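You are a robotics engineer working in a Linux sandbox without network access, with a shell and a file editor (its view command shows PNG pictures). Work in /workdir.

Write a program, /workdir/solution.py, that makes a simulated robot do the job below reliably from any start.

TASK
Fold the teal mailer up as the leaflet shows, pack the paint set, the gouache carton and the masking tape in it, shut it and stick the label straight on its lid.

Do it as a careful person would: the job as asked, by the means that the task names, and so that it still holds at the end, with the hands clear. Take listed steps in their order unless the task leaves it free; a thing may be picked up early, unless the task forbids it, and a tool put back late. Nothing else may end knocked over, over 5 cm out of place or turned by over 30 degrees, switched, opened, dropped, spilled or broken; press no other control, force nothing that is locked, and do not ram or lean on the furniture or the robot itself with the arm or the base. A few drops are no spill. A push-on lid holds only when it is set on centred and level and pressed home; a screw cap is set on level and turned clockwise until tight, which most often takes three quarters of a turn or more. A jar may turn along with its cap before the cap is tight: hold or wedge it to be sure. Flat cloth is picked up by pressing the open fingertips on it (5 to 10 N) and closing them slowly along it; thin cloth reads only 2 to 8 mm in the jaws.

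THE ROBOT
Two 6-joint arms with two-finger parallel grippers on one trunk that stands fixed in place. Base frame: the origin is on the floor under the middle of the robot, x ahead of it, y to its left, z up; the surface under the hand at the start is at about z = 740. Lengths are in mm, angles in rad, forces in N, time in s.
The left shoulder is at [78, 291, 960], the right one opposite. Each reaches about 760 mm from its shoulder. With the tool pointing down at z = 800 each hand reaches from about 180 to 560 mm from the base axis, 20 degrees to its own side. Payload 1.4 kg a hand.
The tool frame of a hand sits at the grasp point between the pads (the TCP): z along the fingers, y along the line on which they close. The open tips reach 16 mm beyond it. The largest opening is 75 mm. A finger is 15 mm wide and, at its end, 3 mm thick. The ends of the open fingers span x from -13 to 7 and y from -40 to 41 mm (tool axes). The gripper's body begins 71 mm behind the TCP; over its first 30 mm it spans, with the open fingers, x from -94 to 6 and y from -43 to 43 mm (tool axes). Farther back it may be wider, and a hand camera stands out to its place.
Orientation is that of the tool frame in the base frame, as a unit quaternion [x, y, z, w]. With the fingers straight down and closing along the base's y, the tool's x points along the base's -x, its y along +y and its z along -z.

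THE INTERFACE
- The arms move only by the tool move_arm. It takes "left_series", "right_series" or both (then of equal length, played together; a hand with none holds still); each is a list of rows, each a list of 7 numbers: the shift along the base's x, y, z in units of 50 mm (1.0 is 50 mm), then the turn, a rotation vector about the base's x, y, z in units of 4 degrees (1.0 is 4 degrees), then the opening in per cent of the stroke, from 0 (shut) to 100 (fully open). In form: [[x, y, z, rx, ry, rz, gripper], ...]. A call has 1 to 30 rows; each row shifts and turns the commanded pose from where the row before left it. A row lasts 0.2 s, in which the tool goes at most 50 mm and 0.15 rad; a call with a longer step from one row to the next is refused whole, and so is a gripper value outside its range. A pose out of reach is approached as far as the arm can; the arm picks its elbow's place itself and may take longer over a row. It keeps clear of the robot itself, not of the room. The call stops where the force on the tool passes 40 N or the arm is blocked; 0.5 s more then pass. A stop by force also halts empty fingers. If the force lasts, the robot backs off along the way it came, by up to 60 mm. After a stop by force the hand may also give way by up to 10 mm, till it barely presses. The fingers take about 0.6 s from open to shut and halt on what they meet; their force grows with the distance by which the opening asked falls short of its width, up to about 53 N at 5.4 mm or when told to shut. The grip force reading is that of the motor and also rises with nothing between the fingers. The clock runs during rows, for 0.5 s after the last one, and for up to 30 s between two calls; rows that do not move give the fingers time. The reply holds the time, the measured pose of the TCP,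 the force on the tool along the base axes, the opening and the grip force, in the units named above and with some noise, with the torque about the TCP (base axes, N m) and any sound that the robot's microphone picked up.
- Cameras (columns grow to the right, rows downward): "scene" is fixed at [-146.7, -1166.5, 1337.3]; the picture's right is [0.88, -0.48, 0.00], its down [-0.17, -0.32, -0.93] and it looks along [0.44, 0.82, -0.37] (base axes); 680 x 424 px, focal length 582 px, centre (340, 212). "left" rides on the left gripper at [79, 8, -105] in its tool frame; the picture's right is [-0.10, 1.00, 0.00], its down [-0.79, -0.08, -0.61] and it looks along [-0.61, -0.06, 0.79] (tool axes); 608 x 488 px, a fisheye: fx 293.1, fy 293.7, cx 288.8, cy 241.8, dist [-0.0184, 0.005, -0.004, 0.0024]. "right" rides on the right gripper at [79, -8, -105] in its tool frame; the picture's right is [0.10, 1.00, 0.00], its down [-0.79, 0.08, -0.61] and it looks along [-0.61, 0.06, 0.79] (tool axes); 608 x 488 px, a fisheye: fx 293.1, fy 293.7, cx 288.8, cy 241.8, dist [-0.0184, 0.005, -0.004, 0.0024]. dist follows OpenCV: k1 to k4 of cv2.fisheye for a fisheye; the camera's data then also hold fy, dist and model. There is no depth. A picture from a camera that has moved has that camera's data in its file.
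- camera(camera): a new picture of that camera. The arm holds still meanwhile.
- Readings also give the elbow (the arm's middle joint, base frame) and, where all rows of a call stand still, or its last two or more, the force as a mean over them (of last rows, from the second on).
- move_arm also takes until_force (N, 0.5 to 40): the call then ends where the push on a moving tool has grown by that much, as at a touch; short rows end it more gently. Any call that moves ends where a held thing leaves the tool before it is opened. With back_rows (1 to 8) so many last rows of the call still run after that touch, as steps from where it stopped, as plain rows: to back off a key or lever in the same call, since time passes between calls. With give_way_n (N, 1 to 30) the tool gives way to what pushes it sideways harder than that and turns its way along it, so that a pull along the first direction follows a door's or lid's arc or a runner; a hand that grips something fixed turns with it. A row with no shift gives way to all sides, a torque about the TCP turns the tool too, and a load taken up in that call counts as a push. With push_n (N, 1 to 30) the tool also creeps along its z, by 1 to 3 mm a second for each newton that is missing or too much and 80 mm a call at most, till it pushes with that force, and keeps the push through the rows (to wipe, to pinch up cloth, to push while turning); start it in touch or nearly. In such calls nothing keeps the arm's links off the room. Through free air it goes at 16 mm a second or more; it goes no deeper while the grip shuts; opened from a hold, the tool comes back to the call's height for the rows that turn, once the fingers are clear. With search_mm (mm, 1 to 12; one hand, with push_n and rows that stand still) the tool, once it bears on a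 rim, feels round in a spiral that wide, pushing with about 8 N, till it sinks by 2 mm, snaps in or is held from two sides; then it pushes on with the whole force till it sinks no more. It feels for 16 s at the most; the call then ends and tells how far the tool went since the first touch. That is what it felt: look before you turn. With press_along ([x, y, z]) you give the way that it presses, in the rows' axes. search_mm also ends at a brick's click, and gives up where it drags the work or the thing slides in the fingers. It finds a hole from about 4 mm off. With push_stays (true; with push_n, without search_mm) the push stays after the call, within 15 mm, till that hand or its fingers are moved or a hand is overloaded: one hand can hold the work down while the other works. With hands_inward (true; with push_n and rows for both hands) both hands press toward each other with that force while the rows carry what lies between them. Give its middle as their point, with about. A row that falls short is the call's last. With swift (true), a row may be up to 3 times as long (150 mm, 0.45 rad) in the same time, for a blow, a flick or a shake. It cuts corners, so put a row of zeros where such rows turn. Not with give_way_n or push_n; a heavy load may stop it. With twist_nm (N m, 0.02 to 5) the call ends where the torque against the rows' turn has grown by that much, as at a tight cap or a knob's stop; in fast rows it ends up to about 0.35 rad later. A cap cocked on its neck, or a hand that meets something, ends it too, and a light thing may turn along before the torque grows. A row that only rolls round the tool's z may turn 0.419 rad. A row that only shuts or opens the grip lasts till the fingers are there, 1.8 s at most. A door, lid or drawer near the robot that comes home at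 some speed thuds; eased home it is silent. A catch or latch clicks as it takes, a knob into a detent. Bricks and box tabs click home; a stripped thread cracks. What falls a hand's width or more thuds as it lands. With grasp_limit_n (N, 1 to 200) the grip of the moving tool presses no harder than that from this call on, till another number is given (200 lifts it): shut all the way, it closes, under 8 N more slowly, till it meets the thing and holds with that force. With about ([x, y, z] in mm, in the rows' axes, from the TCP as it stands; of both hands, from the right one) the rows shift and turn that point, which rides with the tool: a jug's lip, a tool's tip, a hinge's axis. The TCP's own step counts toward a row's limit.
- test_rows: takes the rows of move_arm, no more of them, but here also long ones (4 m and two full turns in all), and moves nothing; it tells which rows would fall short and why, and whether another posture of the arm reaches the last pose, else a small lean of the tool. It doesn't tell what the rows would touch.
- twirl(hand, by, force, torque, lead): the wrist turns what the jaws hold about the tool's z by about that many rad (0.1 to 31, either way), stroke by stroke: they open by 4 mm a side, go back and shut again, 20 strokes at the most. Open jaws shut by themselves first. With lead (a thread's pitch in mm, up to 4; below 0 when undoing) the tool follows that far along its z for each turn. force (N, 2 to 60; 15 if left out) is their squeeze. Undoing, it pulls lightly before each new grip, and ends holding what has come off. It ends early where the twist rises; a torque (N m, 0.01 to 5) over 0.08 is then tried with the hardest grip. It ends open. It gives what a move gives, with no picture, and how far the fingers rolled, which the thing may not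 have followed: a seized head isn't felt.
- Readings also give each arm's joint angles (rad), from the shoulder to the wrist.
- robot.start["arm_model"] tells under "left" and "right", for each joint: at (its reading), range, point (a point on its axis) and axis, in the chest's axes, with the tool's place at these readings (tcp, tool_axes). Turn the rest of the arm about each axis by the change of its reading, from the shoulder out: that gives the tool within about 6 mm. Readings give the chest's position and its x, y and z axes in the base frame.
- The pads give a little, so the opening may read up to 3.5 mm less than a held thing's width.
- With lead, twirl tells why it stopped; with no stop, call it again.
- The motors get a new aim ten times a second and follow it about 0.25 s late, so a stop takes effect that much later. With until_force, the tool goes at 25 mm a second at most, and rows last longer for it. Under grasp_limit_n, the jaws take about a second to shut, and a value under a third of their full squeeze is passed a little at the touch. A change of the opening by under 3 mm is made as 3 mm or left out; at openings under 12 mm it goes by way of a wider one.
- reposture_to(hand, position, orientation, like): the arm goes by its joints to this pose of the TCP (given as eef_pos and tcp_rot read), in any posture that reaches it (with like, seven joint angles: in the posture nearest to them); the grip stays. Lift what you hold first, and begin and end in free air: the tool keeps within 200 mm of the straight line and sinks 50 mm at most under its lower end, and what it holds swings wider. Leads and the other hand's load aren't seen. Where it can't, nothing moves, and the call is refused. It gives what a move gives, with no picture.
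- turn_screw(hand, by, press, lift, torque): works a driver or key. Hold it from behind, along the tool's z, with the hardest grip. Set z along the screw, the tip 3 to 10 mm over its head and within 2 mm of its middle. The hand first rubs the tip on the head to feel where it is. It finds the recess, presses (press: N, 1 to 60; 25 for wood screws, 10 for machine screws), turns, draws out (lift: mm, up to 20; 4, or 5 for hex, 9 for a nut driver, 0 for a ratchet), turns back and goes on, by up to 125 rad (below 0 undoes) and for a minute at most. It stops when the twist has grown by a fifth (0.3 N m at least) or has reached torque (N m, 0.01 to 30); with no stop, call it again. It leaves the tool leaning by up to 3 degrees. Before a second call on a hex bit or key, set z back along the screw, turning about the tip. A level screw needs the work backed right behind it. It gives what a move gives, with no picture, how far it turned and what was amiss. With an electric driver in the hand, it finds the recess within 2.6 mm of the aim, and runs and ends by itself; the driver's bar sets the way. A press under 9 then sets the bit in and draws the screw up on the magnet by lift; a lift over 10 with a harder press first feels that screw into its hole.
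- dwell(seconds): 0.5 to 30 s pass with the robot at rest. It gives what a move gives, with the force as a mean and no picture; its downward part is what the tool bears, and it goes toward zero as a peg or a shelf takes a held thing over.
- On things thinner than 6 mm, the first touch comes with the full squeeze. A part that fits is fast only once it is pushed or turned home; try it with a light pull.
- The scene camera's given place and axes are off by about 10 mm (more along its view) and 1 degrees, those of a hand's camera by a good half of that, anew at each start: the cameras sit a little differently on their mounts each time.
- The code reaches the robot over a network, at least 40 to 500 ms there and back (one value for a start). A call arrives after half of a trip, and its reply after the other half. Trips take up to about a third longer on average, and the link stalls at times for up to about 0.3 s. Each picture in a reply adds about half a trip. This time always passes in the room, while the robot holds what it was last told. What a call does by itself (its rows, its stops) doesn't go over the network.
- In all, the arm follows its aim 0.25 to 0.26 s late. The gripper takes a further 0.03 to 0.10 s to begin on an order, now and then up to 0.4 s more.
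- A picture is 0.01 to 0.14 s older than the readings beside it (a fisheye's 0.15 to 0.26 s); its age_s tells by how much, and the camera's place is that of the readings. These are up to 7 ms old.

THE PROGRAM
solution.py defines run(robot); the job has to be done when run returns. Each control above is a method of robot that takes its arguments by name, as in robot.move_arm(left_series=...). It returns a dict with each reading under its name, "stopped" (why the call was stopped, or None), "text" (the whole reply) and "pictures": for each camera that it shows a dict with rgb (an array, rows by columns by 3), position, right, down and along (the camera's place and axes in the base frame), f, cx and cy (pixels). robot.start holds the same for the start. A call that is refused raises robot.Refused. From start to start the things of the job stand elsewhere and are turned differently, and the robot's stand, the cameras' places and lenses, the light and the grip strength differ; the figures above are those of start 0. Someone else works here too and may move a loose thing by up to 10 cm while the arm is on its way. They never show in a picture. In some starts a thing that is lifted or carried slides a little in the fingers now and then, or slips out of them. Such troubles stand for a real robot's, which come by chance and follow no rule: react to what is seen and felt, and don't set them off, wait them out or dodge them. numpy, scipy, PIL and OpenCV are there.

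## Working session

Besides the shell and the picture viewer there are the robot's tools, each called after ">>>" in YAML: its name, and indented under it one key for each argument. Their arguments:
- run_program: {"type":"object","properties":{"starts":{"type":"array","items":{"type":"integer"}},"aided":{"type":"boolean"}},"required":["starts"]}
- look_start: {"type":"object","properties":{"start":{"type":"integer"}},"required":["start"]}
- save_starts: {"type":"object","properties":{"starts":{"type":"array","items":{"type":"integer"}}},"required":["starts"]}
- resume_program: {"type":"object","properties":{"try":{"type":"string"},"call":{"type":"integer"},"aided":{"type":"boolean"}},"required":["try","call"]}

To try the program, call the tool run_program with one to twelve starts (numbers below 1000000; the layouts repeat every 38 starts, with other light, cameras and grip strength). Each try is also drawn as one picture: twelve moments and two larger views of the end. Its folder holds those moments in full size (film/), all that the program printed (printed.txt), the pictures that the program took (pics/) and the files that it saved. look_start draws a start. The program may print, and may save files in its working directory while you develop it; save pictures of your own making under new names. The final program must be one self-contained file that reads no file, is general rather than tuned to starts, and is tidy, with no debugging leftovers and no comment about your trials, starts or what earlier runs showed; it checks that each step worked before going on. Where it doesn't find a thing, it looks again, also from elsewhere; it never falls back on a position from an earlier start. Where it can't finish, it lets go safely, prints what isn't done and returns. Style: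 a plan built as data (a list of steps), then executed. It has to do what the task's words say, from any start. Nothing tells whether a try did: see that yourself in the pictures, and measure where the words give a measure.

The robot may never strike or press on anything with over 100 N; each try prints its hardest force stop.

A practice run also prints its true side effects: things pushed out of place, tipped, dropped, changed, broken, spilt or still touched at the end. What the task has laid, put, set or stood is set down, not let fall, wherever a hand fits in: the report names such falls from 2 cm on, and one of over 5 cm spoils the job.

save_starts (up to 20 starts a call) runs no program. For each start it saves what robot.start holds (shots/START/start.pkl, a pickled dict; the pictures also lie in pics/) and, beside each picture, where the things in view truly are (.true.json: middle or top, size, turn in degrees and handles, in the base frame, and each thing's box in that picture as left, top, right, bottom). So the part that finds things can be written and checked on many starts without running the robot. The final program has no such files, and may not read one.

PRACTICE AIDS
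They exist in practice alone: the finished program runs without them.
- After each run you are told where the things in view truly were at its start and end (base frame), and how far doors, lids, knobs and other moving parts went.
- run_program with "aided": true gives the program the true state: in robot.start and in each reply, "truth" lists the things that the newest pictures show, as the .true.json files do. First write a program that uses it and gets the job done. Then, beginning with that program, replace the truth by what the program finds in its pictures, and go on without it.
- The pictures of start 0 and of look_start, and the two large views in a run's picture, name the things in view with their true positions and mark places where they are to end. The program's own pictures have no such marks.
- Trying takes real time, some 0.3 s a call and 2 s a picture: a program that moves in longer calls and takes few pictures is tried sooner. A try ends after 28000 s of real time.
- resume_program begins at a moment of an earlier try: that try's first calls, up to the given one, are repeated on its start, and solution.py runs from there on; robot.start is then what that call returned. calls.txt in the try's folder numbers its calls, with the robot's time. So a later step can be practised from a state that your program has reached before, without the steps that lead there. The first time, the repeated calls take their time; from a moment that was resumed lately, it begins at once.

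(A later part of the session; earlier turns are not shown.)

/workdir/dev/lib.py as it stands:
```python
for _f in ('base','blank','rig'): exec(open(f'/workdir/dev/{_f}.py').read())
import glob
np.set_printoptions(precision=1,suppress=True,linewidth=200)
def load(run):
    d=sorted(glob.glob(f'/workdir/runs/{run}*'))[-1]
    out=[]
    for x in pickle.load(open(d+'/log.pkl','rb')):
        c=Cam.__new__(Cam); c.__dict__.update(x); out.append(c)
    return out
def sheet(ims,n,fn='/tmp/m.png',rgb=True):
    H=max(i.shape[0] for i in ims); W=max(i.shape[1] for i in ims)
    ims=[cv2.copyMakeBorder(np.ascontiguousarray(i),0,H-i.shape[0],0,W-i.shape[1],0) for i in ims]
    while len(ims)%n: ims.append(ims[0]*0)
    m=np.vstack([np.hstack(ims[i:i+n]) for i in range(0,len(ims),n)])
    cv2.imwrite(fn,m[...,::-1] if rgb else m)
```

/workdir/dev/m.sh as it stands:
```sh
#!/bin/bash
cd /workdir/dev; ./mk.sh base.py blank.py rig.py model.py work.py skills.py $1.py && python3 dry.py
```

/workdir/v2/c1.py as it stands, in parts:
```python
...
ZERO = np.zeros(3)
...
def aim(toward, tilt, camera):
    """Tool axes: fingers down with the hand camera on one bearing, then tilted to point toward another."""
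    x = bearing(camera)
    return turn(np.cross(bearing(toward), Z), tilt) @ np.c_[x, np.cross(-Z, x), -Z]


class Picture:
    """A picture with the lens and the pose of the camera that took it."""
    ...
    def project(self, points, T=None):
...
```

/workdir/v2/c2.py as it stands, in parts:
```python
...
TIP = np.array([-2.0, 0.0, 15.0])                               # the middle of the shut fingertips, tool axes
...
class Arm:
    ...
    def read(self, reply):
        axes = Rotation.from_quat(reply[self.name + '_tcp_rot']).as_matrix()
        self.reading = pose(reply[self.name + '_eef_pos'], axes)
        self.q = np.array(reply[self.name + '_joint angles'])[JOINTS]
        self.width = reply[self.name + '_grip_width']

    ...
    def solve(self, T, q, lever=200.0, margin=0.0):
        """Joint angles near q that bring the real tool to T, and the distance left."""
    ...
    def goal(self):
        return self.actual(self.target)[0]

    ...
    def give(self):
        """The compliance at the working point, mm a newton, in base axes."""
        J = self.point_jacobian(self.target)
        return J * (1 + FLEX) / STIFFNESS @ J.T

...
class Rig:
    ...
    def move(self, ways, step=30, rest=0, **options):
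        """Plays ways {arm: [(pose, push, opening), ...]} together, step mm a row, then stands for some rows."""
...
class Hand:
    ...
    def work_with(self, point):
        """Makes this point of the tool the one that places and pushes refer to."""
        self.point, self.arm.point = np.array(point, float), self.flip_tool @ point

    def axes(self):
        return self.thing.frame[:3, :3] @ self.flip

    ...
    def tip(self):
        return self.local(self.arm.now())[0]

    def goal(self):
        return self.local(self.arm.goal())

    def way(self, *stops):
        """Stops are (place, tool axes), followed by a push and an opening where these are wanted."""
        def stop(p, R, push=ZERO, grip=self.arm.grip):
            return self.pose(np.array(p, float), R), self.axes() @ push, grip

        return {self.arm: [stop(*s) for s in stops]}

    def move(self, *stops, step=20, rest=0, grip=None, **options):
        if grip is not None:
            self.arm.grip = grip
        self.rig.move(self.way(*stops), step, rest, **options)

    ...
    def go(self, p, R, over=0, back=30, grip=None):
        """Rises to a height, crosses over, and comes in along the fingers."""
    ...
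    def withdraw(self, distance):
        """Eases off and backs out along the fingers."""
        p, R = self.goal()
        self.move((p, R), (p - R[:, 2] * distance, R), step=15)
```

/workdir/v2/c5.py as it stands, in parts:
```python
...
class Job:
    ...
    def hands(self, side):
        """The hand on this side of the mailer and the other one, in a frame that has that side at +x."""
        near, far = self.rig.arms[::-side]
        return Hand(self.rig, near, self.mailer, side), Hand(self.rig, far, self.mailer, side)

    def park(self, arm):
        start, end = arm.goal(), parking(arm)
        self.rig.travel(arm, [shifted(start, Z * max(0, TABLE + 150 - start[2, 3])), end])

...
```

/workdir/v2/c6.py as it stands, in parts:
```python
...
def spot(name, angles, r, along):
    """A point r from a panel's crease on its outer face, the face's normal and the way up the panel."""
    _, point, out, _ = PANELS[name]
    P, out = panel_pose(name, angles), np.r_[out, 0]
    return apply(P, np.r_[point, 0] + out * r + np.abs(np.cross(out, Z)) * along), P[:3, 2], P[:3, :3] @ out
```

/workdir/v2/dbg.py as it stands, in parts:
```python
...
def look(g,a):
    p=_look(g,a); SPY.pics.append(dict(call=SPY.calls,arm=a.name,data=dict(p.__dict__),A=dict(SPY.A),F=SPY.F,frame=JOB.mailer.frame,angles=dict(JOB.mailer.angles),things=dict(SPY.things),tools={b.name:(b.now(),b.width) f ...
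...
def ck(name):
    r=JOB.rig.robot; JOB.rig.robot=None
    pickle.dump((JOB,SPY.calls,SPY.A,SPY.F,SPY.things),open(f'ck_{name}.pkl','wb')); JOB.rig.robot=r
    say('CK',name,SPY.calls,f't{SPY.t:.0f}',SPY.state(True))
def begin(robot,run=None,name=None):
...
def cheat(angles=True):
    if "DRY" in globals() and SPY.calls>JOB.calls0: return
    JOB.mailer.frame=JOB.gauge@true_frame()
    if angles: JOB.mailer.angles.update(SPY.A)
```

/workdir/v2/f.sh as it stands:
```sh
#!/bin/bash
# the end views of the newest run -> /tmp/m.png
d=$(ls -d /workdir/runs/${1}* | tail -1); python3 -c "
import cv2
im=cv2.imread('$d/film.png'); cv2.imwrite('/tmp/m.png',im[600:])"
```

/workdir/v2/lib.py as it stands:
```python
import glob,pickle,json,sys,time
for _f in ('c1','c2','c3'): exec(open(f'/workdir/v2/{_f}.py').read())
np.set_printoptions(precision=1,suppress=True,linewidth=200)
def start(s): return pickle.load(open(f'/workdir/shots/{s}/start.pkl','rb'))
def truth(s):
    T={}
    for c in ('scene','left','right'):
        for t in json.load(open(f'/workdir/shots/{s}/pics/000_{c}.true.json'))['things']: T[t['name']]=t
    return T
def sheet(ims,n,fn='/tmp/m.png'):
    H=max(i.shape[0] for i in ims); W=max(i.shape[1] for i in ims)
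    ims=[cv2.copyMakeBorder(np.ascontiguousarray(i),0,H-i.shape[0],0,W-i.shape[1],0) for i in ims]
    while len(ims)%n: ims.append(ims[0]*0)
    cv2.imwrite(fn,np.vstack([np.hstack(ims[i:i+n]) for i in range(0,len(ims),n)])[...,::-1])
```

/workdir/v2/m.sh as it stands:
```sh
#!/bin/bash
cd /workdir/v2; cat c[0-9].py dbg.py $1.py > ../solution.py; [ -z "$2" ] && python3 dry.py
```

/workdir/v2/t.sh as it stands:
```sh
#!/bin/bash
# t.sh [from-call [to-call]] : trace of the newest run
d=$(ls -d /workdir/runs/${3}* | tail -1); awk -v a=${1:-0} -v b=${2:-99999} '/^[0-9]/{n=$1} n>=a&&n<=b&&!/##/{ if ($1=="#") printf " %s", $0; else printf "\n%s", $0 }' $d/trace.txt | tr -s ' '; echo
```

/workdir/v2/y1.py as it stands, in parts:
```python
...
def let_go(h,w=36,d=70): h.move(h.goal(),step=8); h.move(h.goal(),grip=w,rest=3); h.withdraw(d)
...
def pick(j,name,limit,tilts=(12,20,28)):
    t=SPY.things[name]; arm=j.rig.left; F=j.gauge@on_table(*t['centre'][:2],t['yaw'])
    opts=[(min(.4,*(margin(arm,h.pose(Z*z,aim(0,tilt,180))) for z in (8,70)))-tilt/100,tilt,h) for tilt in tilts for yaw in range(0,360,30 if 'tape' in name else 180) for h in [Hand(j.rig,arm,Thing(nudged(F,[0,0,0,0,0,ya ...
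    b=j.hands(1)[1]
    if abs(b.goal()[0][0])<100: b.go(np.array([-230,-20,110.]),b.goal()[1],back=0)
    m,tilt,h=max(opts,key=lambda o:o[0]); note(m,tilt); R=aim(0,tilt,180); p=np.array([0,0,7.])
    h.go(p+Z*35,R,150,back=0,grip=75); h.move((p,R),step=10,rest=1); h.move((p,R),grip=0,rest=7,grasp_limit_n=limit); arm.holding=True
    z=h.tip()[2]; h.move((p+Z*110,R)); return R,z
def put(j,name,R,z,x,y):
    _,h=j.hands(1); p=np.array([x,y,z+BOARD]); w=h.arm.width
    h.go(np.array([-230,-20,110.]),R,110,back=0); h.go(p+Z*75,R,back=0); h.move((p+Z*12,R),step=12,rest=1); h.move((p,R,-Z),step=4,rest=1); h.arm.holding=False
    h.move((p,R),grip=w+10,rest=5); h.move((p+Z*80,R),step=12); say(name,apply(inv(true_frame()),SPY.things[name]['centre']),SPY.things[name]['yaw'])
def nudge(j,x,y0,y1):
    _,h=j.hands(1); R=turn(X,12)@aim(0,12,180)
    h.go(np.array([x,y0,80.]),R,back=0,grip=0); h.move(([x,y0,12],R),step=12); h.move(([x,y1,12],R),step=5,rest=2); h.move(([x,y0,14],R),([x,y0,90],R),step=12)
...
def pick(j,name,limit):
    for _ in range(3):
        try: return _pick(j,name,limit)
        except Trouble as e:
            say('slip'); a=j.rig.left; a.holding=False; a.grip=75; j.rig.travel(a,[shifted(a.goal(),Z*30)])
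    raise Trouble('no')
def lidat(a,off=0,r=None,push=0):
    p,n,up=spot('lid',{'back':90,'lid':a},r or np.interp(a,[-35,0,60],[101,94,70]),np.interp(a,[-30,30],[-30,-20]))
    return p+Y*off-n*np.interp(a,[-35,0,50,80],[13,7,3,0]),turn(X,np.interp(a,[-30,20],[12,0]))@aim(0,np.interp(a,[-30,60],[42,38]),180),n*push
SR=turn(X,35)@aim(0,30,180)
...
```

```bash
cd /workdir/v2 && ./t.sh 383 | cut -c1-170; ./f.sh
```

```text
383 L -4,-87,65 e1,0,2 w0 | @=(395,32,741,-88,0)
384 L 12,-72,41 e2,-0,-1 w0 | 
385 L 11,-65,40 e1,-3,-2 w0 | @=(396,32,741,-88,0)
386 R 28,129,133 e-2,-0,4 f-0,-1,1 w0 !fl,li | li=-35 # -37
387 R 28,108,145 e-1,0,3 f-0,-1,0 w0 !fl | li=-25 @=(396,31,741,-88,0) # -24
388 R 27,86,152 e0,2,2 f-0,-1,0 w0 !fl | li=-14 @=(396,32,741,-88,0) # -10
389 R 26,61,154 e1,2,5 f-0,-1,-0 w0 !fl | li=-2 @=(395,32,741,-88,0) # 4
390 R 21,37,144 e-1,-0,2 f-0,-1,-0 w0 !li,fl | li=12 # 17
391 R 19,24,132 e-1,4,2 f-0,-1,-1 w0 !li,fl | li=23 @=(395,32,742,-88,0) # 31
392 R 19,15,121 e-1,9,6 f-0,-1,-1 w0 | ba=91 li=34 @=(395,32,741,-88,0) # 44
393 R 17,13,109 e-3,14,12 f-0,-1,-1 w0 | li=42 # 58
394 R 16,10,105 e-4,11,8 f-0,-1,-1 w0 | li=47
395 L 12,-74,77 e2,0,1 w0 | 
396 L 12,-52,72 e2,-4,-4 f0,1,0 w0 | fl=99
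397 L 13,-52,68 e3,-3,-2 f0,1,0 w0 R 14,10,102 e-6,16,13 f-0,-1,-2 w0 | li=49 fl=102
398 L 13,-53,64 e3,-2,-2 f0,1,0 w0 R 13,13,98 e-7,22,18 f-0,-1,-2 w0 | li=51
399 L 12,-55,62 e2,-1,-2 f0,1,0 w0 R 11,15,96 e-9,27,23 f-0,-0,-2 w0 | li=53 fl=100
400 L 9,-78,70 e-1,2,-0 w0 | fl=88
401 L -14,-104,105 e1,0,-1 w0 | @=(394,32,741,-88,0)
402 R 14,5,74 e-6,19,16 f-0,-0,-3 w0 | li=80 Wr=89 fl=76
403 R 14,5,72 e-6,18,14 f-0,-0,-9 w0 | fr=91 li=84 fl=66 @=(394,31,741,-88,0)
404 R 19,4,109 e-1,1,1 w0 | li=51 fl=72 @=(392,31,741,-89,0)
405 R 58,2,155 e0,-1,-0 w0 | 
```

View /tmp/m.png

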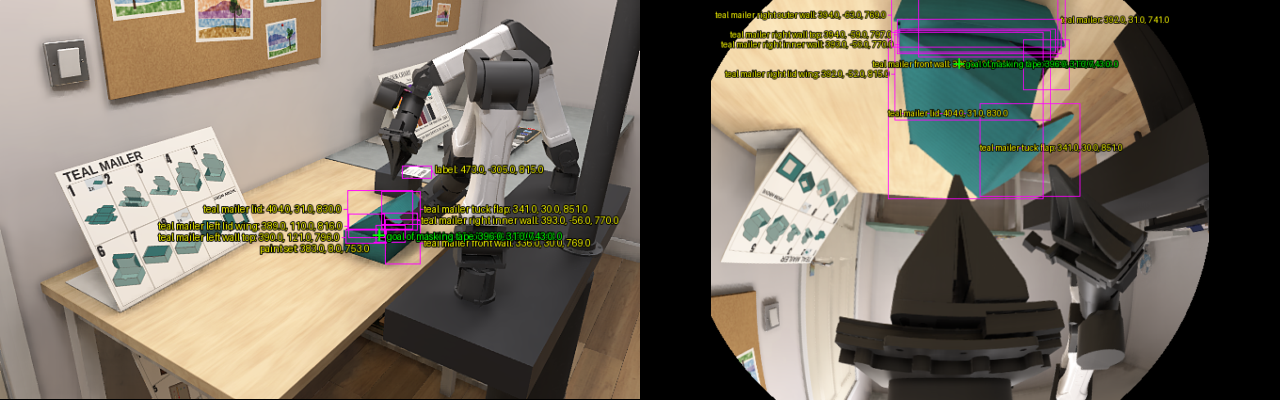

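```bash
cd /workdir/v2 && cat >> y1.py <<'EOF'
def flapat(a,f,r,x=10):
    p,n,up=spot('flap',{'back':90,'lid':a,'flap':f},r,x); return p-3*n,SR,n
def together(j,steps,tol=2):
    """steps: {hand:(p,R,n)}; each hand pushes along n as hard as it takes"""
    F={}
    for step in steps:
        for k in range(4):
            ways={}
            for h,(p,R,n) in step.items(): F.setdefault(h,np.zeros(3)); ways.update(h.way((p,R,F[h])))
            j.rig.move(ways,step=5,rest=1); worst=0
            for h,(p,R,n) in step.items():
                lag=p-h.tip(); worst=max(worst,lag@n); d=.7*np.linalg.solve(h.axes().T@h.arm.give()@h.axes(),lag); F[h]=F[h]+d*min(1,2/norm(d)); F[h]*=min(1,8/norm(F[h]))
            if worst<tol: break
def lid2(a,r=70):
    p,R,_=lidat(a,r=r); return p,R,spot('lid',{'back':90,'lid':a},0,0)[1]
def shut2(j):
    _,h=j.hands(-1); _,L=j.hands(1); h.work_with(TIP); L.work_with(TIP)
    h.go(*lidat(42,r=70)[:2],back=30,grip=0); L.go(np.array([10,-92,100.]),SR,110,back=30,grip=0)
    together(j,[{h:lid2(a),L:(np.array([10,-92,100.]),SR,ZERO)} for a in (52,58)]+[{h:lid2(a),L:flapat(a,f,r)} for a,f,r in ((58,72,30),(58,90,30),(58,110,30),(64,112,29),(70,112,26),(75,108,20))]); ck('in')
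    p,R=L.goal(); L.move((p+[0,-25,8],R)); L.withdraw(50)
    h.move(lidat(90,r=80,push=4),step=4,rest=2); h.move(lidat(90,r=80,push=10),rest=20); ck('down')
    h.move(lidat(90,r=80),lidat(80,r=80),lidat(65,r=80),lidat(50,r=80),step=6,rest=5); h.withdraw(60)
EOF
cat > x26.py <<'EOF'
exec(open('/workdir/v2/y1.py').read())
def experiment(robot):
    j=begin(robot,'101','shut'); cheat(); shut2(j); j.rig.look(j.rig.left); ck('shut')
EOF
./m.sh x26 | tail -1 | cut -c1-300; grep 'GAP\|JOI\|BODY\|TROU' /tmp/dry/trace.txt | cut -c1-150 | sed 's/e-\?0,-\?0,-\?0//'
```

```text
END 425 t35 @=(392,31,741,-89,0) []
```

>>> resume_program:
  try: "101_start11"
  call: 406
  aided: true

```text
start 11: the program ran to its end; ended at 936 s after 28 calls; force stops 0; side effects: none; picture: runs/102_start11/film.png
truly, at the start (base frame, mm): teal mailer middle [424.0, 25.0, 741.0], turned -67.0 degrees; paint set middle [518.0, 330.0, 750.0], turned 20.0 degrees; teal mailer inside top [428.0, 27.0, 743.0], turned -67.0 degrees; gouache carton middle [405.0, 340.0, 751.0], turned 161.0 degrees; masking tape middle [441.0, 507.0, 749.0], turned 161.0 degrees; label middle [473.0, -305.0, 815.0], turned -85.0 degrees; teal mailer left inner wall middle [353.0, 193.0, 741.0], turned to 0.0 degrees (shut 90.0, open 0.0); sienna watercolour pan middle [393.0, -558.0, 752.0], turned -91.0 degrees; teal mailer left wall top middle [365.0, 165.0, 741.0], turned to 0.0 degrees (shut 90.0, open 0.0); teal mailer left outer wall middle [377.0, 136.0, 741.0], turned to -0.0 degrees (shut 90.0, open 0.0); lime watercolour pan middle [457.0, -557.0, 752.0], turned -84.0 degrees; rose watercolour pan middle [393.0, -603.0, 752.0], turned -90.0 degrees; teal mailer left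 front ear middle [303.0, 98.0, 741.0], turned to -0.0 degrees (shut 90.0, open 0.0); label feeder middle [523.0, -301.0, 777.0], turned -85.0 degrees; teal mailer left back ear middle [455.0, 163.0, 741.0], turned to 0.0 degrees (shut 90.0, open 0.0); grey watercolour pan middle [457.0, -605.0, 752.0], turned -93.0 degrees
truly, at the end (base frame, mm): teal mailer middle [400.0, 31.0, 741.0], turned -91.0 degrees; paint set middle [390.0, 9.0, 753.0], turned -89.0 degrees; masking tape middle [390.0, 78.0, 752.0], turned 119.0 degrees; label middle [473.0, -305.0, 815.0], turned -85.0 degrees; teal mailer tuck flap middle [348.0, 32.0, 799.0], turned to 100.7 degrees (shut 90.0, open 0.0); teal mailer front wall middle [343.0, 32.0, 769.0], turned to 89.2 degrees (shut 90.0, open 0.0); teal mailer right wall top middle [399.0, -59.0, 797.0], turned to 82.8 degrees (shut 90.0, open 0.0); teal mailer lid middle [402.0, 31.0, 810.0], turned to 74.6 degrees (shut 90.0, open 0.0); teal mailer right lid wing middle [395.0, -51.0, 791.0], turned to 88.8 degrees (shut 90.0, open 0.0); teal mailer left front ear middle [369.0, 121.0, 768.0], turned to 89.5 degrees (shut 90.0, open 0.0); teal mailer right inner wall middle [399.0, -55.0, 770.0], turned to 96.4 degrees (shut 90.0, open 0.0); teal mailer left lid wing middle [397.0, 110.0, 791.0], turned to 97.6 degrees (shut 90.0, open 0.0); teal mailer right outer wall middle [399.0, -63.0, 769.0], turned to 89.5 degrees (shut 90.0, open 0.0); teal mailer left wall top middle [401.0, 121.0, 796.0], turned to 92.8 degrees (shut 90.0, open 0.0); teal mailer left inner wall middle [401.0, 117.0, 769.0], turned to 86.5 degrees (shut 90.0, open 0.0); teal mailer left outer wall middle [401.0, 124.0, 769.0], turned to 89.5 degrees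 (shut 90.0, open 0.0)
truly, parts that move: teal mailer left inner wall turns from 90 (shut) to 0 (open) degrees: 0 at the start, 0 to 86.5 on the way, 86.5 at the end; teal mailer left wall top turns from 90 (shut) to 0 (open) degrees: 0 at the start, 0 to 92.8 on the way, 92.8 at the end; teal mailer left outer wall turns from 90 (shut) to 0 (open) degrees: -0 at the start, -0 to 89.5 on the way, 89.5 at the end; teal mailer left front ear turns from 90 (shut) to 0 (open) degrees: -0 at the start, -0 to 89.5 on the way, 89.5 at the end; teal mailer left back ear turns from 90 (shut) to 0 (open) degrees: 0 at the start, 0 to 0 on the way, 0 at the end; teal mailer tuck flap turns from 90 (shut) to 0 (open) degrees: 88.4 at the start, 65.7 to 105.7 on the way, 100.7 at the end; teal mailer lid turns from 90 (shut) to 0 (open) degrees: -37.1 at the start, -37.1 to 87.5 on the way, 74.6 at the end; teal mailer right lid wing turns from 90 (shut) to 0 (open) degrees: 87.9 at the start, 87.9 to 88.8 on the way, 88.8 at the end
CK in 427 t920 Il=86 Tl=93 Ol=90 FEl=90 BEl=90 FEr=90 Wl=98 fr=91 ba=91 Or=90 li=79 BEr=90 Tr=83 Wr=89 Ir=96 fl=99 @=(401,31,741,-90,0)
CK down 431 t930 Il=86 Tl=93 Ol=90 FEl=90 BEl=90 FEr=90 Wl=99 fr=89 ba=91 Or=90 li=88 BEr=90 Tr=83 Wr=89 Ir=96 fl=92 @=(400,31,741,-91,0)
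CK shut 434 t936 Il=86 Tl=93 Ol=90 FEl=90 BEl=90 FEr=90 Wl=98 fr=89 ba=91 Or=90 li=75 BEr=90 Tr=83 Wr=89 Ir=96 fl=101 @=(400,31,741,-91,0)
END 434 t936 Il=86 Tl=93 Ol=90 FEl=90 BEl=90 FEr=90 Wl=98 fr=89 ba=91 Or=90 li=75 BEr=90 Tr=83 Wr=89 Ir=96 fl=101 @=(400,31,741,-91,0) []
```

```bash
cd /workdir/v2 && ./t.sh 407 | cut -c1-170; ./f.sh
```

```text
407 R 40,13,135 e1,-1,-0 w0 | 
408 R 21,13,111 e1,-1,-1 w0 | 
409 L -4,-108,120 e1,-1,-2 w0 | 
410 L 12,-92,100 e2,-0,0 w0 | 
411 L 12,-92,100 e2,-0,0 w0 R 20,6,103 e-0,2,0 w0 | 
412 L 10,-91,100 e0,1,0 f-1,-0,1 w0 R 18,3,100 e-2,3,3 f0,-0,0 w0 | li=55
413 L 10,-91,100 e0,1,0 f-1,-1,1 w0 R 18,1,99 e-2,2,3 f0,-0,-0 w0 | li=56
414 L 11,-92,100 e1,-0,0 f-1,-1,1 w0 R 20,-1,98 e-0,-0,1 f0,-0,-0 w0 | li=58
415 L 10,-65,98 e-0,-3,-1 f-1,-1,1 w0 R 21,-1,97 e1,0,-0 f0,-0,-1 w0 | li=59 fl=78
416 L 10,-57,91 e0,-1,-0 f-1,-0,1 w0 R 20,-2,96 e0,-1,-1 f-0,-0,-1 w0 | li=60 fl=95 @=(393,31,741,-89,0)
417 L 9,-51,82 e-1,-5,-4 f-0,0,0 w0 R 20,-2,95 e0,-1,-2 f0,-0,-1 w0 | li=63 fl=103 @=(398,31,741,-90,0)
418 L 9,-48,84 e-1,-1,-2 f-1,1,1 w0 R 20,-0,96 e0,1,-1 f0,-0,-0 w0 | fl=104 @=(400,31,741,-90,0)
419 L 9,-47,75 e-1,1,-1 f-1,0,1 w0 R 19,-2,93 e-1,3,3 f0,-0,-0 w0 | li=67 fl=106 @=(401,31,741,-90,0)
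420 L 9,-48,75 e-1,0,-1 f-1,-0,2 w0 R 20,-3,92 e-0,2,2 f0,-1,-0 w0 | fl=105
421 L 10,-48,77 e0,-0,1 f-1,-1,2 w0 R 18,-3,92 e-1,2,1 f0,-1,-1 w0 | li=68 fl=104
422 L 9,-48,76 e-1,0,-0 f-1,-0,2 w0 R 19,-3,91 e-1,2,1 f0,-1,-1 w0 | 
423 L 10,-50,68 e-0,-0,-0 f-1,-0,2 w0 R 20,-5,84 e-0,3,1 f0,-1,-1 w0 | li=73 fl=103
424 L 9,-51,67 e-1,-1,-1 f-1,-0,2 w0 R 19,-5,84 e-1,3,1 f0,-1,-1 w0 | li=74 fl=102
425 L 9,-51,66 e-1,-2,-2 f-1,0,1 w0 R 20,-8,83 e0,1,-0 f0,-1,-1 w0 | li=76
426 L 10,-52,65 e-0,1,0 f-1,0,2 w0 R 20,-9,80 e-0,2,3 f0,-2,-1 w0 | li=77 fl=100
427 L 10,-53,65 e-0,-0,0 f-1,-0,2 w0 R 20,-10,78 e-0,1,1 f-0,-2,-2 w0 | li=79 fl=99
428 L 10,-79,73 e0,-1,-0 w0 | 
429 L -14,-102,108 e1,0,0 w0 | fr=90
430 R 19,-12,70 e-1,12,12 f0,-0,-4 w0 | fr=89 li=86 fl=93 @=(400,31,741,-91,0)
431 R 18,-11,70 e-2,13,12 f-0,-0,-10 w0 | Wl=99 li=88 fl=92
432 R 19,-1,112 e-1,1,0 w0 | Wl=98 li=75 fl=101
433 R 57,-2,159 e-0,0,0 w0 | 
```

```bash
cd /workdir/v2 && cat > x27.py <<'EOF'
exec(open('/workdir/v2/y1.py').read())
def experiment(robot):
    j=begin(robot,'102','shut'); cheat(); _,h=j.hands(-1); R=aim(0,20,180)
    h.go(np.array([0,-38,95.]),R,back=10,grip=0)
    for z,f in ((75,1),(64,2),(59,3),(58,5),(57,8),(56,12),(55,18)): h.move(([0,-42,z],R,-f*Z),step=4,rest=3)
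    h.move(([0,-42,55],R,-18*Z),rest=28); ck('down')
    for z in (58,61,64,70,100): h.move(([0,-42,z],R),step=4,rest=4)
    ck('shut')
EOF
./m.sh x27 | tail -1 | cut -c1-300; grep 'GAP\|JOI\|BODY\|TROU' /tmp/dry/trace.txt | cut -c1-150 | sed 's/e-\?0,-\?0,-\?0//'
```

```text
END 449 t33 @=(400,31,741,-91,0) [435, 436, 437, 438, 439, 440, 441, 442, 443, 444, 445, 446, 447, 448, 449]
```

>>> resume_program:
  try: "102_start11"
  call: 434
  aided: true

```text
start 11: the program ran to its end; ended at 969 s after 15 calls; force stops 0; side effects: none; picture: runs/103_start11/film.png
truly, at the start (base frame, mm): teal mailer middle [424.0, 25.0, 741.0], turned -67.0 degrees; paint set middle [518.0, 330.0, 750.0], turned 20.0 degrees; teal mailer inside top [428.0, 27.0, 743.0], turned -67.0 degrees; gouache carton middle [405.0, 340.0, 751.0], turned 161.0 degrees; masking tape middle [441.0, 507.0, 749.0], turned 161.0 degrees; label middle [473.0, -305.0, 815.0], turned -85.0 degrees; teal mailer left inner wall middle [353.0, 193.0, 741.0], turned to 0.0 degrees (shut 90.0, open 0.0); sienna watercolour pan middle [393.0, -558.0, 752.0], turned -91.0 degrees; teal mailer left wall top middle [365.0, 165.0, 741.0], turned to 0.0 degrees (shut 90.0, open 0.0); teal mailer left outer wall middle [377.0, 136.0, 741.0], turned to -0.0 degrees (shut 90.0, open 0.0); lime watercolour pan middle [457.0, -557.0, 752.0], turned -84.0 degrees; rose watercolour pan middle [393.0, -603.0, 752.0], turned -90.0 degrees; teal mailer left front ear middle [303.0, 98.0, 741.0], turned to -0.0 degrees (shut 90.0, open 0.0); label feeder middle [523.0, -301.0, 777.0], turned -85.0 degrees; teal mailer left back ear middle [455.0, 163.0, 741.0], turned to 0.0 degrees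 (shut 90.0, open 0.0); grey watercolour pan middle [457.0, -605.0, 752.0], turned -93.0 degrees
truly, at the end (base frame, mm): teal mailer middle [400.0, 31.0, 741.0], turned -91.0 degrees; masking tape middle [390.0, 72.0, 752.0], turned 118.0 degrees; label middle [473.0, -305.0, 815.0], turned -85.0 degrees; teal mailer tuck flap middle [347.0, 32.0, 794.0], turned to 99.4 degrees (shut 90.0, open 0.0); teal mailer lid middle [402.0, 31.0, 807.0], turned to 77.3 degrees (shut 90.0, open 0.0); teal mailer front wall middle [343.0, 32.0, 769.0], turned to 89.2 degrees (shut 90.0, open 0.0); teal mailer right lid wing middle [395.0, -51.0, 788.0], turned to 88.8 degrees (shut 90.0, open 0.0); teal mailer left lid wing middle [397.0, 110.0, 788.0], turned to 97.6 degrees (shut 90.0, open 0.0); teal mailer right wall top middle [399.0, -59.0, 797.0], turned to 82.8 degrees (shut 90.0, open 0.0); teal mailer left wall top middle [401.0, 121.0, 796.0], turned to 92.8 degrees (shut 90.0, open 0.0); teal mailer right front ear middle [367.0, -59.0, 768.0], turned to 89.5 degrees (shut 90.0, open 0.0); teal mailer right inner wall middle [399.0, -55.0, 770.0], turned to 96.4 degrees (shut 90.0, open 0.0); teal mailer left front ear middle [369.0, 121.0, 768.0], turned to 89.5 degrees (shut 90.0, open 0.0); teal mailer back wall middle [456.0, 30.0, 769.0], turned to 91.3 degrees (shut 90.0, open 0.0); teal mailer left inner wall middle [401.0, 117.0, 769.0], turned to 86.5 degrees (shut 90.0, open 0.0); teal mailer right outer wall middle [399.0, -63.0, 769.0], turned to 89.5 degrees (shut 90.0, open 0.0)
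truly, parts that move: teal mailer left inner wall turns from 90 (shut) to 0 (open) degrees: 0 at the start, 0 to 86.5 on the way, 86.5 at the end; teal mailer left wall top turns from 90 (shut) to 0 (open) degrees: 0 at the start, 0 to 92.8 on the way, 92.8 at the end; teal mailer left outer wall turns from 90 (shut) to 0 (open) degrees: -0 at the start, -0 to 89.5 on the way, 89.5 at the end; teal mailer left front ear turns from 90 (shut) to 0 (open) degrees: -0 at the start, -0 to 89.5 on the way, 89.5 at the end; teal mailer left back ear turns from 90 (shut) to 0 (open) degrees: 0 at the start, 0 to 0 on the way, 0 at the end; teal mailer tuck flap turns from 90 (shut) to 0 (open) degrees: 71.7 at the start, 71.7 to 105.7 on the way, 99.4 at the end; teal mailer right lid wing turns from 90 (shut) to 0 (open) degrees: 88.7 at the start, 88.7 to 88.8 on the way, 88.8 at the end; teal mailer lid turns from 90 (shut) to 0 (open) degrees: 50.6 at the start, 50.6 to 88.9 on the way, 77.3 at the end
CK down 444 t958 Il=86 Tl=93 Ol=90 FEl=90 BEl=90 FEr=90 Wl=106 fr=89 ba=91 Or=90 li=89 BEr=90 Tr=83 Wr=89 Ir=96 fl=91 @=(400,31,741,-91,0)
CK shut 449 t969 Il=86 Tl=93 Ol=90 FEl=90 BEl=90 FEr=90 Wl=98 fr=89 ba=91 Or=90 li=77 BEr=90 Tr=83 Wr=89 Ir=96 fl=99 @=(400,31,741,-91,0)
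END 449 t969 Il=86 Tl=93 Ol=90 FEl=90 BEl=90 FEr=90 Wl=98 fr=89 ba=91 Or=90 li=77 BEr=90 Tr=83 Wr=89 Ir=96 fl=99 @=(400,31,741,-91,0) []
```

```bash
cd /workdir/v2 && ./t.sh 435 | cut -c1-170; ./f.sh
```

```text
435 R 3,-39,105 e-0,-1,1 w0 | 
436 R 0,-38,96 e0,-0,1 w0 | 
437 R 0,-42,76 e0,0,1 f0,0,-1 w0 | li=81 fl=97
438 R 1,-42,66 e1,0,2 f0,0,-2 w0 | li=87 fl=93
439 R -0,-42,66 e-0,-0,7 f0,0,-3 w0 | fl=92
440 R -0,-42,67 e-0,-0,9 f0,0,-5 w0 | li=88
441 R -1,-42,67 e-1,0,10 f0,0,-8 w0 | Wl=99
442 R -1,-40,68 e-1,2,12 f0,0,-12 w0 | 
443 R -1,-40,68 e-1,2,13 f0,0,-18 w0 | Wl=100 fl=91
444 R -2,-40,68 e-2,2,13 f0,0,-18 w0 | Wl=106 li=89
445 R 0,-43,64 e0,-1,6 w0 | Wl=108 li=88
446 R 0,-41,65 e0,1,4 w0 | fl=92
447 R 0,-41,65 e0,1,1 w0 | 
448 R 0,-41,68 e0,1,-2 w0 | Wl=98 li=85 fl=94
449 R 0,-41,99 e0,1,-1 w0 | li=77 fl=99
```

```bash
cd /workdir/v2 && cat >> y1.py <<'EOF'
def shut3(j):
    _,h=j.hands(-1); _,L=j.hands(1); h.work_with(TIP); L.work_with(TIP); a0=j.mailer.angles['lid']; f0=j.mailer.angles['flap']
    h.go(*lidat(a0,14)[:2],200,back=70,grip=0)
    L.go(np.array([10,-72,42.]),SR,110,back=30,grip=0); L.move(([10,-62,42],SR),step=5,rest=1); ck('stop')
    h.move(*[lidat(a,push=1) for a in np.linspace(a0,40,7)],step=12)
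    together(j,[{h:lid2(a)} for a in (48,56)]); h.move((*h.goal(),h.axes().T@h.arm.push),rest=10); ck('lowered')
    L.move(([10,-80,46],SR),([10,-80,100],SR),step=10)
    together(j,[{h:lid2(a),L:flapat(a,f,r)} for a,f,r in ((58,f0,30),(60,106,30),(65,110,29),(70,108,26),(75,104,20))]); ck('in')
    p,R=L.goal(); L.move((p+[0,-25,8],R)); L.withdraw(50)
    h.move(lidat(90,r=80,push=3),step=4,rest=2); h.move(lidat(90,r=80,push=7),rest=2); h.move(lidat(90,r=80,push=12),rest=20); ck('down')
    h.move(lidat(90,r=80),lidat(80,r=80),lidat(65,r=80),lidat(50,r=80),step=6,rest=5); h.withdraw(60)
EOF
sed -i 's/grip=w+10,rest=5/grip=w+7,rest=5/' y1.py
cat > x28.py <<'EOF'
exec(open('/workdir/v2/y1.py').read())
def experiment(robot):
    j=begin(robot,'098','flap'); j.mailer.angles.update(lid=-37,flap=88); let_go(j.hands(-1)[0],36,50); j.park(j.rig.right); cheat()
    put(j,'gouache carton',*pick(j,'gouache carton',8),5,6); cheat(); nudge(j,0,-22,22); cheat()
    put(j,'paint set',*pick(j,'paint set',22),-18,-12); cheat()
    put(j,'masking tape',*pick(j,'masking tape',8),43,-12)
    b=j.hands(1)[1]; b.go(np.array([-230,-20,110.]),b.goal()[1],back=0); cheat(); ck('packed')
    shut3(j); ck('shut')
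EOF
./m.sh x28 | tail -1 | cut -c1-300; grep 'GAP\|JOI\|BODY\|TROU' /tmp/dry/trace.txt | cut -c1-150 | sed 's/e-\?0,-\?0,-\?0//'
```

```text
END 401 t151 @=(391,30,748,-91,4) [349, 350, 351, 352, 385]
```

>>> resume_program:
  try: "098_start11"
  call: 337
  aided: true

```text
start 11: the program ran to its end; ended at 903 s after 79 calls; force stops 0; side effects: none; picture: runs/104_start11/film.png
truly, at the start (base frame, mm): teal mailer middle [424.0, 25.0, 741.0], turned -67.0 degrees; paint set middle [518.0, 330.0, 750.0], turned 20.0 degrees; teal mailer inside top [428.0, 27.0, 743.0], turned -67.0 degrees; gouache carton middle [405.0, 340.0, 751.0], turned 161.0 degrees; masking tape middle [441.0, 507.0, 749.0], turned 161.0 degrees; label middle [473.0, -305.0, 815.0], turned -85.0 degrees; teal mailer left inner wall middle [353.0, 193.0, 741.0], turned to 0.0 degrees (shut 90.0, open 0.0); sienna watercolour pan middle [393.0, -558.0, 752.0], turned -91.0 degrees; teal mailer left wall top middle [365.0, 165.0, 741.0], turned to 0.0 degrees (shut 90.0, open 0.0); teal mailer left outer wall middle [377.0, 136.0, 741.0], turned to -0.0 degrees (shut 90.0, open 0.0); lime watercolour pan middle [457.0, -557.0, 752.0], turned -84.0 degrees; rose watercolour pan middle [393.0, -603.0, 752.0], turned -90.0 degrees; teal mailer left front ear middle [303.0, 98.0, 741.0], turned to -0.0 degrees (shut 90.0, open 0.0); label feeder middle [523.0, -301.0, 777.0], turned -85.0 degrees; teal mailer left back ear middle [455.0, 163.0, 741.0], turned to 0.0 degrees (shut 90.0, open 0.0); grey watercolour pan middle [457.0, -605.0, 752.0], turned -93.0 degrees
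truly, at the end (base frame, mm): teal mailer middle [391.0, 29.0, 741.0], turned -90.0 degrees; paint set middle [380.0, 59.0, 753.0], turned -89.0 degrees; gouache carton middle [431.0, 29.0, 754.0], turned 90.0 degrees; masking tape middle [381.0, -8.0, 752.0], turned 120.0 degrees; label middle [473.0, -305.0, 815.0], turned -85.0 degrees; teal mailer front wall middle [334.0, 29.0, 769.0], turned to 89.1 degrees (shut 90.0, open 0.0); teal mailer tuck flap middle [337.0, 29.0, 769.0], turned to 89.0 degrees (shut 90.0, open 0.0); teal mailer right wall top middle [391.0, -62.0, 797.0], turned to 82.8 degrees (shut 90.0, open 0.0); teal mailer lid middle [391.0, 29.0, 795.0], turned to 90.5 degrees (shut 90.0, open 0.0); teal mailer left front ear middle [359.0, 119.0, 768.0], turned to 89.5 degrees (shut 90.0, open 0.0); teal mailer left wall top middle [391.0, 119.0, 796.0], turned to 92.8 degrees (shut 90.0, open 0.0); teal mailer right lid wing middle [391.0, -53.0, 775.0], turned to 91.7 degrees (shut 90.0, open 0.0); teal mailer right inner wall middle [391.0, -58.0, 770.0], turned to 96.4 degrees (shut 90.0, open 0.0); teal mailer left lid wing middle [391.0, 108.0, 775.0], turned to 97.5 degrees (shut 90.0, open 0.0); teal mailer right outer wall middle [391.0, -65.0, 769.0], turned to 89.5 degrees (shut 90.0, open 0.0); teal mailer left inner wall middle [391.0, 115.0, 769.0], turned to 86.5 degrees (shut 90.0, open 0.0)
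truly, parts that move: teal mailer left inner wall turns from 90 (shut) to 0 (open) degrees: 0 at the start, 0 to 86.5 on the way, 86.5 at the end; teal mailer left wall top turns from 90 (shut) to 0 (open) degrees: 0 at the start, 0 to 94.1 on the way, 92.8 at the end; teal mailer left outer wall turns from 90 (shut) to 0 (open) degrees: -0 at the start, -0 to 89.6 on the way, 89.5 at the end; teal mailer left front ear turns from 90 (shut) to 0 (open) degrees: -0 at the start, -0 to 89.5 on the way, 89.5 at the end; teal mailer left back ear turns from 90 (shut) to 0 (open) degrees: 0 at the start, 0 to 89.5 on the way, 89.5 at the end; teal mailer right lid wing turns from 90 (shut) to 0 (open) degrees: 91.8 at the start, 91.7 to 91.8 on the way, 91.7 at the end; teal mailer front wall turns from 90 (shut) to 0 (open) degrees: 90.5 at the start, 88.8 to 90.5 on the way, 89.1 at the end; teal mailer tuck flap turns from 90 (shut) to 0 (open) degrees: 88.5 at the start, 88.4 to 117.4 on the way, 89 at the end
gouache carton [-1.8  7.1 14. ] 92.0
paint set [-30.4 -10.9  13. ] -88.0
masking tape [ 37.7 -10.3  12. ] 122.0
CK packed 379 t835 Il=86 Tl=93 Ol=90 FEl=90 BEl=90 FEr=90 Wl=98 fr=89 ba=89 Or=90 li=-36 BEr=90 Tr=83 Wr=92 Ir=96 fl=88 @=(397,31,741,-88,0)
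CK stop 384 t851 Il=86 Tl=93 Ol=90 FEl=90 BEl=90 FEr=90 Wl=98 fr=89 ba=89 Or=90 li=-36 BEr=90 Tr=83 Wr=92 Ir=96 fl=88 @=(398,31,741,-88,0)
CK lowered 391 t864 Il=86 Tl=93 Ol=90 FEl=90 BEl=90 FEr=90 Wl=98 fr=90 ba=91 Or=90 li=57 BEr=90 Tr=83 Wr=92 Ir=96 fl=88 @=(397,30,741,-89,0)
CK in 409 t885 Il=86 Tl=93 Ol=90 FEl=90 BEl=90 FEr=90 Wl=98 fr=90 ba=91 Or=90 li=79 BEr=90 Tr=83 Wr=92 Ir=96 fl=115 @=(397,30,741,-89,0)
CK down 414 t897 Il=86 Tl=93 Ol=90 FEl=90 BEl=90 FEr=90 Wl=98 fr=89 ba=91 Or=90 li=91 BEr=90 Tr=83 Wr=92 Ir=96 fl=89 @=(391,29,741,-90,0)
CK shut 416 t903 Il=86 Tl=93 Ol=90 FEl=90 BEl=90 FEr=90 Wl=98 fr=89 ba=91 Or=90 li=90 BEr=90 Tr=83 Wr=92 Ir=96 fl=89 @=(391,29,741,-90,0)
END 416 t903 Il=86 Tl=93 Ol=90 FEl=90 BEl=90 FEr=90 Wl=98 fr=89 ba=91 Or=90 li=90 BEr=90 Tr=83 Wr=92 Ir=96 fl=89 @=(391,29,741,-90,0) []
```

```bash
cd /workdir/v2 && ./t.sh 384 | cut -c1-170; ./f.sh
```

```text
384 L 12,-63,42 e2,-1,-0 w0 | @=(398,31,741,-88,0)
385 R 19,16,128 e-1,6,8 f-0,-1,-1 w0 !li,fl | fr=90 li=31
386 R 16,21,119 e-4,14,12 w0 !li | ba=91 li=30 @=(397,31,741,-88,0)
387 R 16,18,114 e-4,11,7 f-0,-1,-1 w0 | li=36
388 R 16,13,111 e-4,6,4 f-0,-1,-2 w0 | li=41
389 R 18,10,107 e-2,3,0 f0,-2,-2 w0 | li=45 @=(397,30,741,-89,0)
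390 R 21,1,99 e1,-0,0 f1,-2,-2 w0 | li=57
391 R 21,1,99 e1,-0,0 f1,-2,-2 w0 | 
392 L 11,-80,101 e1,0,1 w0 | 
393 L 14,-56,95 e4,0,2 w0 R 18,6,101 e-2,7,4 w0 | li=52 fl=101
394 L 14,-56,93 e4,0,1 f-0,-0,0 w0 R 17,5,102 e-3,6,5 f-0,-0,-0 w0 | fl=102
395 L 11,-57,92 e1,-1,-0 f-1,-0,1 w0 R 18,4,100 e-2,5,3 f-0,-1,-1 w0 | li=53 fl=101
396 L 11,-57,92 e1,-0,0 f-1,-1,1 w0 R 18,4,101 e-2,5,4 f-0,-1,-1 w0 | li=54
397 L 6,-54,79 e-4,-5,-5 f-2,-1,1 w0 R 20,-2,95 e-0,0,0 f0,-1,-2 w0 | li=61 fl=108
398 L 7,-53,79 e-3,-4,-5 f-1,0,1 w0 R 20,-2,95 e-0,0,-0 f0,-1,-2 w0 | fl=111
399 L 7,-53,80 e-3,-3,-4 f-1,1,1 w0 R 19,-2,95 e-1,1,0 f0,-1,-2 w0 | fl=112
400 L 8,-52,72 e-2,-3,-3 f-0,1,1 w0 R 20,-3,90 e-0,2,1 f0,-1,-1 w0 | li=66 fl=115
401 L 9,-52,72 e-1,-2,-3 f-0,1,1 w0 R 20,-4,90 e0,2,1 f0,-2,-2 w0 | fl=116
402 L 9,-53,67 e-1,-1,-1 f-0,1,1 w0 R 19,-6,86 e-1,2,3 f0,-2,-2 w0 | li=70
403 L 9,-53,66 e-1,-2,-2 f-0,1,1 w0 R 19,-6,86 e-1,3,3 f-0,-2,-2 w0 | li=71
404 L 9,-53,66 e-1,-2,-2 f-0,2,1 w0 R 20,-6,86 e-0,2,3 f-0,-2,-3 w0 | 
405 L 9,-52,67 e-1,-1,-1 f-0,2,1 w0 R 20,-6,84 e-0,2,1 f-1,-2,-3 w0 | li=72 fl=117
406 L 9,-54,64 e-1,0,-1 f-0,2,1 w0 R 19,-7,81 e-1,4,4 f-1,-2,-4 w0 | li=76
407 L 9,-55,64 e-1,-1,-2 f-0,1,2 w0 R 19,-8,79 e-1,3,2 f-1,-2,-4 w0 | li=78 fl=116
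408 L 8,-55,63 e-2,-1,-2 f-0,1,2 w0 R 19,-7,78 e-1,3,2 f-1,-2,-5 w0 | 
409 L 9,-56,63 e-1,-2,-2 f-0,1,2 w0 R 19,-8,77 e-1,3,0 f-1,-2,-5 w0 | li=79 fl=115
410 L 10,-78,72 e0,1,-1 w0 | li=80 fl=98 @=(392,29,741,-90,0)
411 L -13,-104,109 e2,-1,0 w0 | li=81
412 R 20,-17,64 e-0,6,6 f-0,-0,-3 w0 | fr=89 li=91 fl=89 @=(391,29,741,-90,0)
413 R 19,-16,65 e-1,7,7 f-0,-0,-7 w0 | 
414 R 18,-16,67 e-2,7,9 f-0,-0,-12 w0 | 
415 R 19,-1,112 e-1,1,1 w0 | li=90
416 R 58,1,160 e0,3,1 w0 | 
```

```bash
cd /workdir/v2 && python3 - <<'EOF'
exec(open('lib.py').read())
ims=[]
for s in (11,0,5,20):
    T=truth(s); print(s,T['label'],T['label feeder']['centre'])
    st=start(s)
    for c in ('right','scene'):
        p=Picture(st['pictures'][c]); uv=p.project(np.array(T['label']['centre'])).round().astype(int); r=70 if c=='right' else 35
        im=cv2.copyMakeBorder(p.rgb,100,100,100,100,0)[uv[1]+100-r:uv[1]+100+r,uv[0]+100-r:uv[0]+100+r]
        if im.size: ims.append(cv2.resize(im,(320,320),interpolation=cv2.INTER_CUBIC))
sheet(ims,4)
EOF
```

```text
11 {'name': 'label', 'centre': [473.0, -305.0, 815.0], 'size': [80.0, 66.0, 0.0], 'yaw': -85.0, 'tilt': 0, 'foot_top_z': [815.0, 816.0], 'box': [324, 273, 371, 310]} [523.0, -301.0, 777.0]Traceback (most recent call last):
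  File "<stdin>", line 4, in <module>
KeyError: 'label feeder'
```

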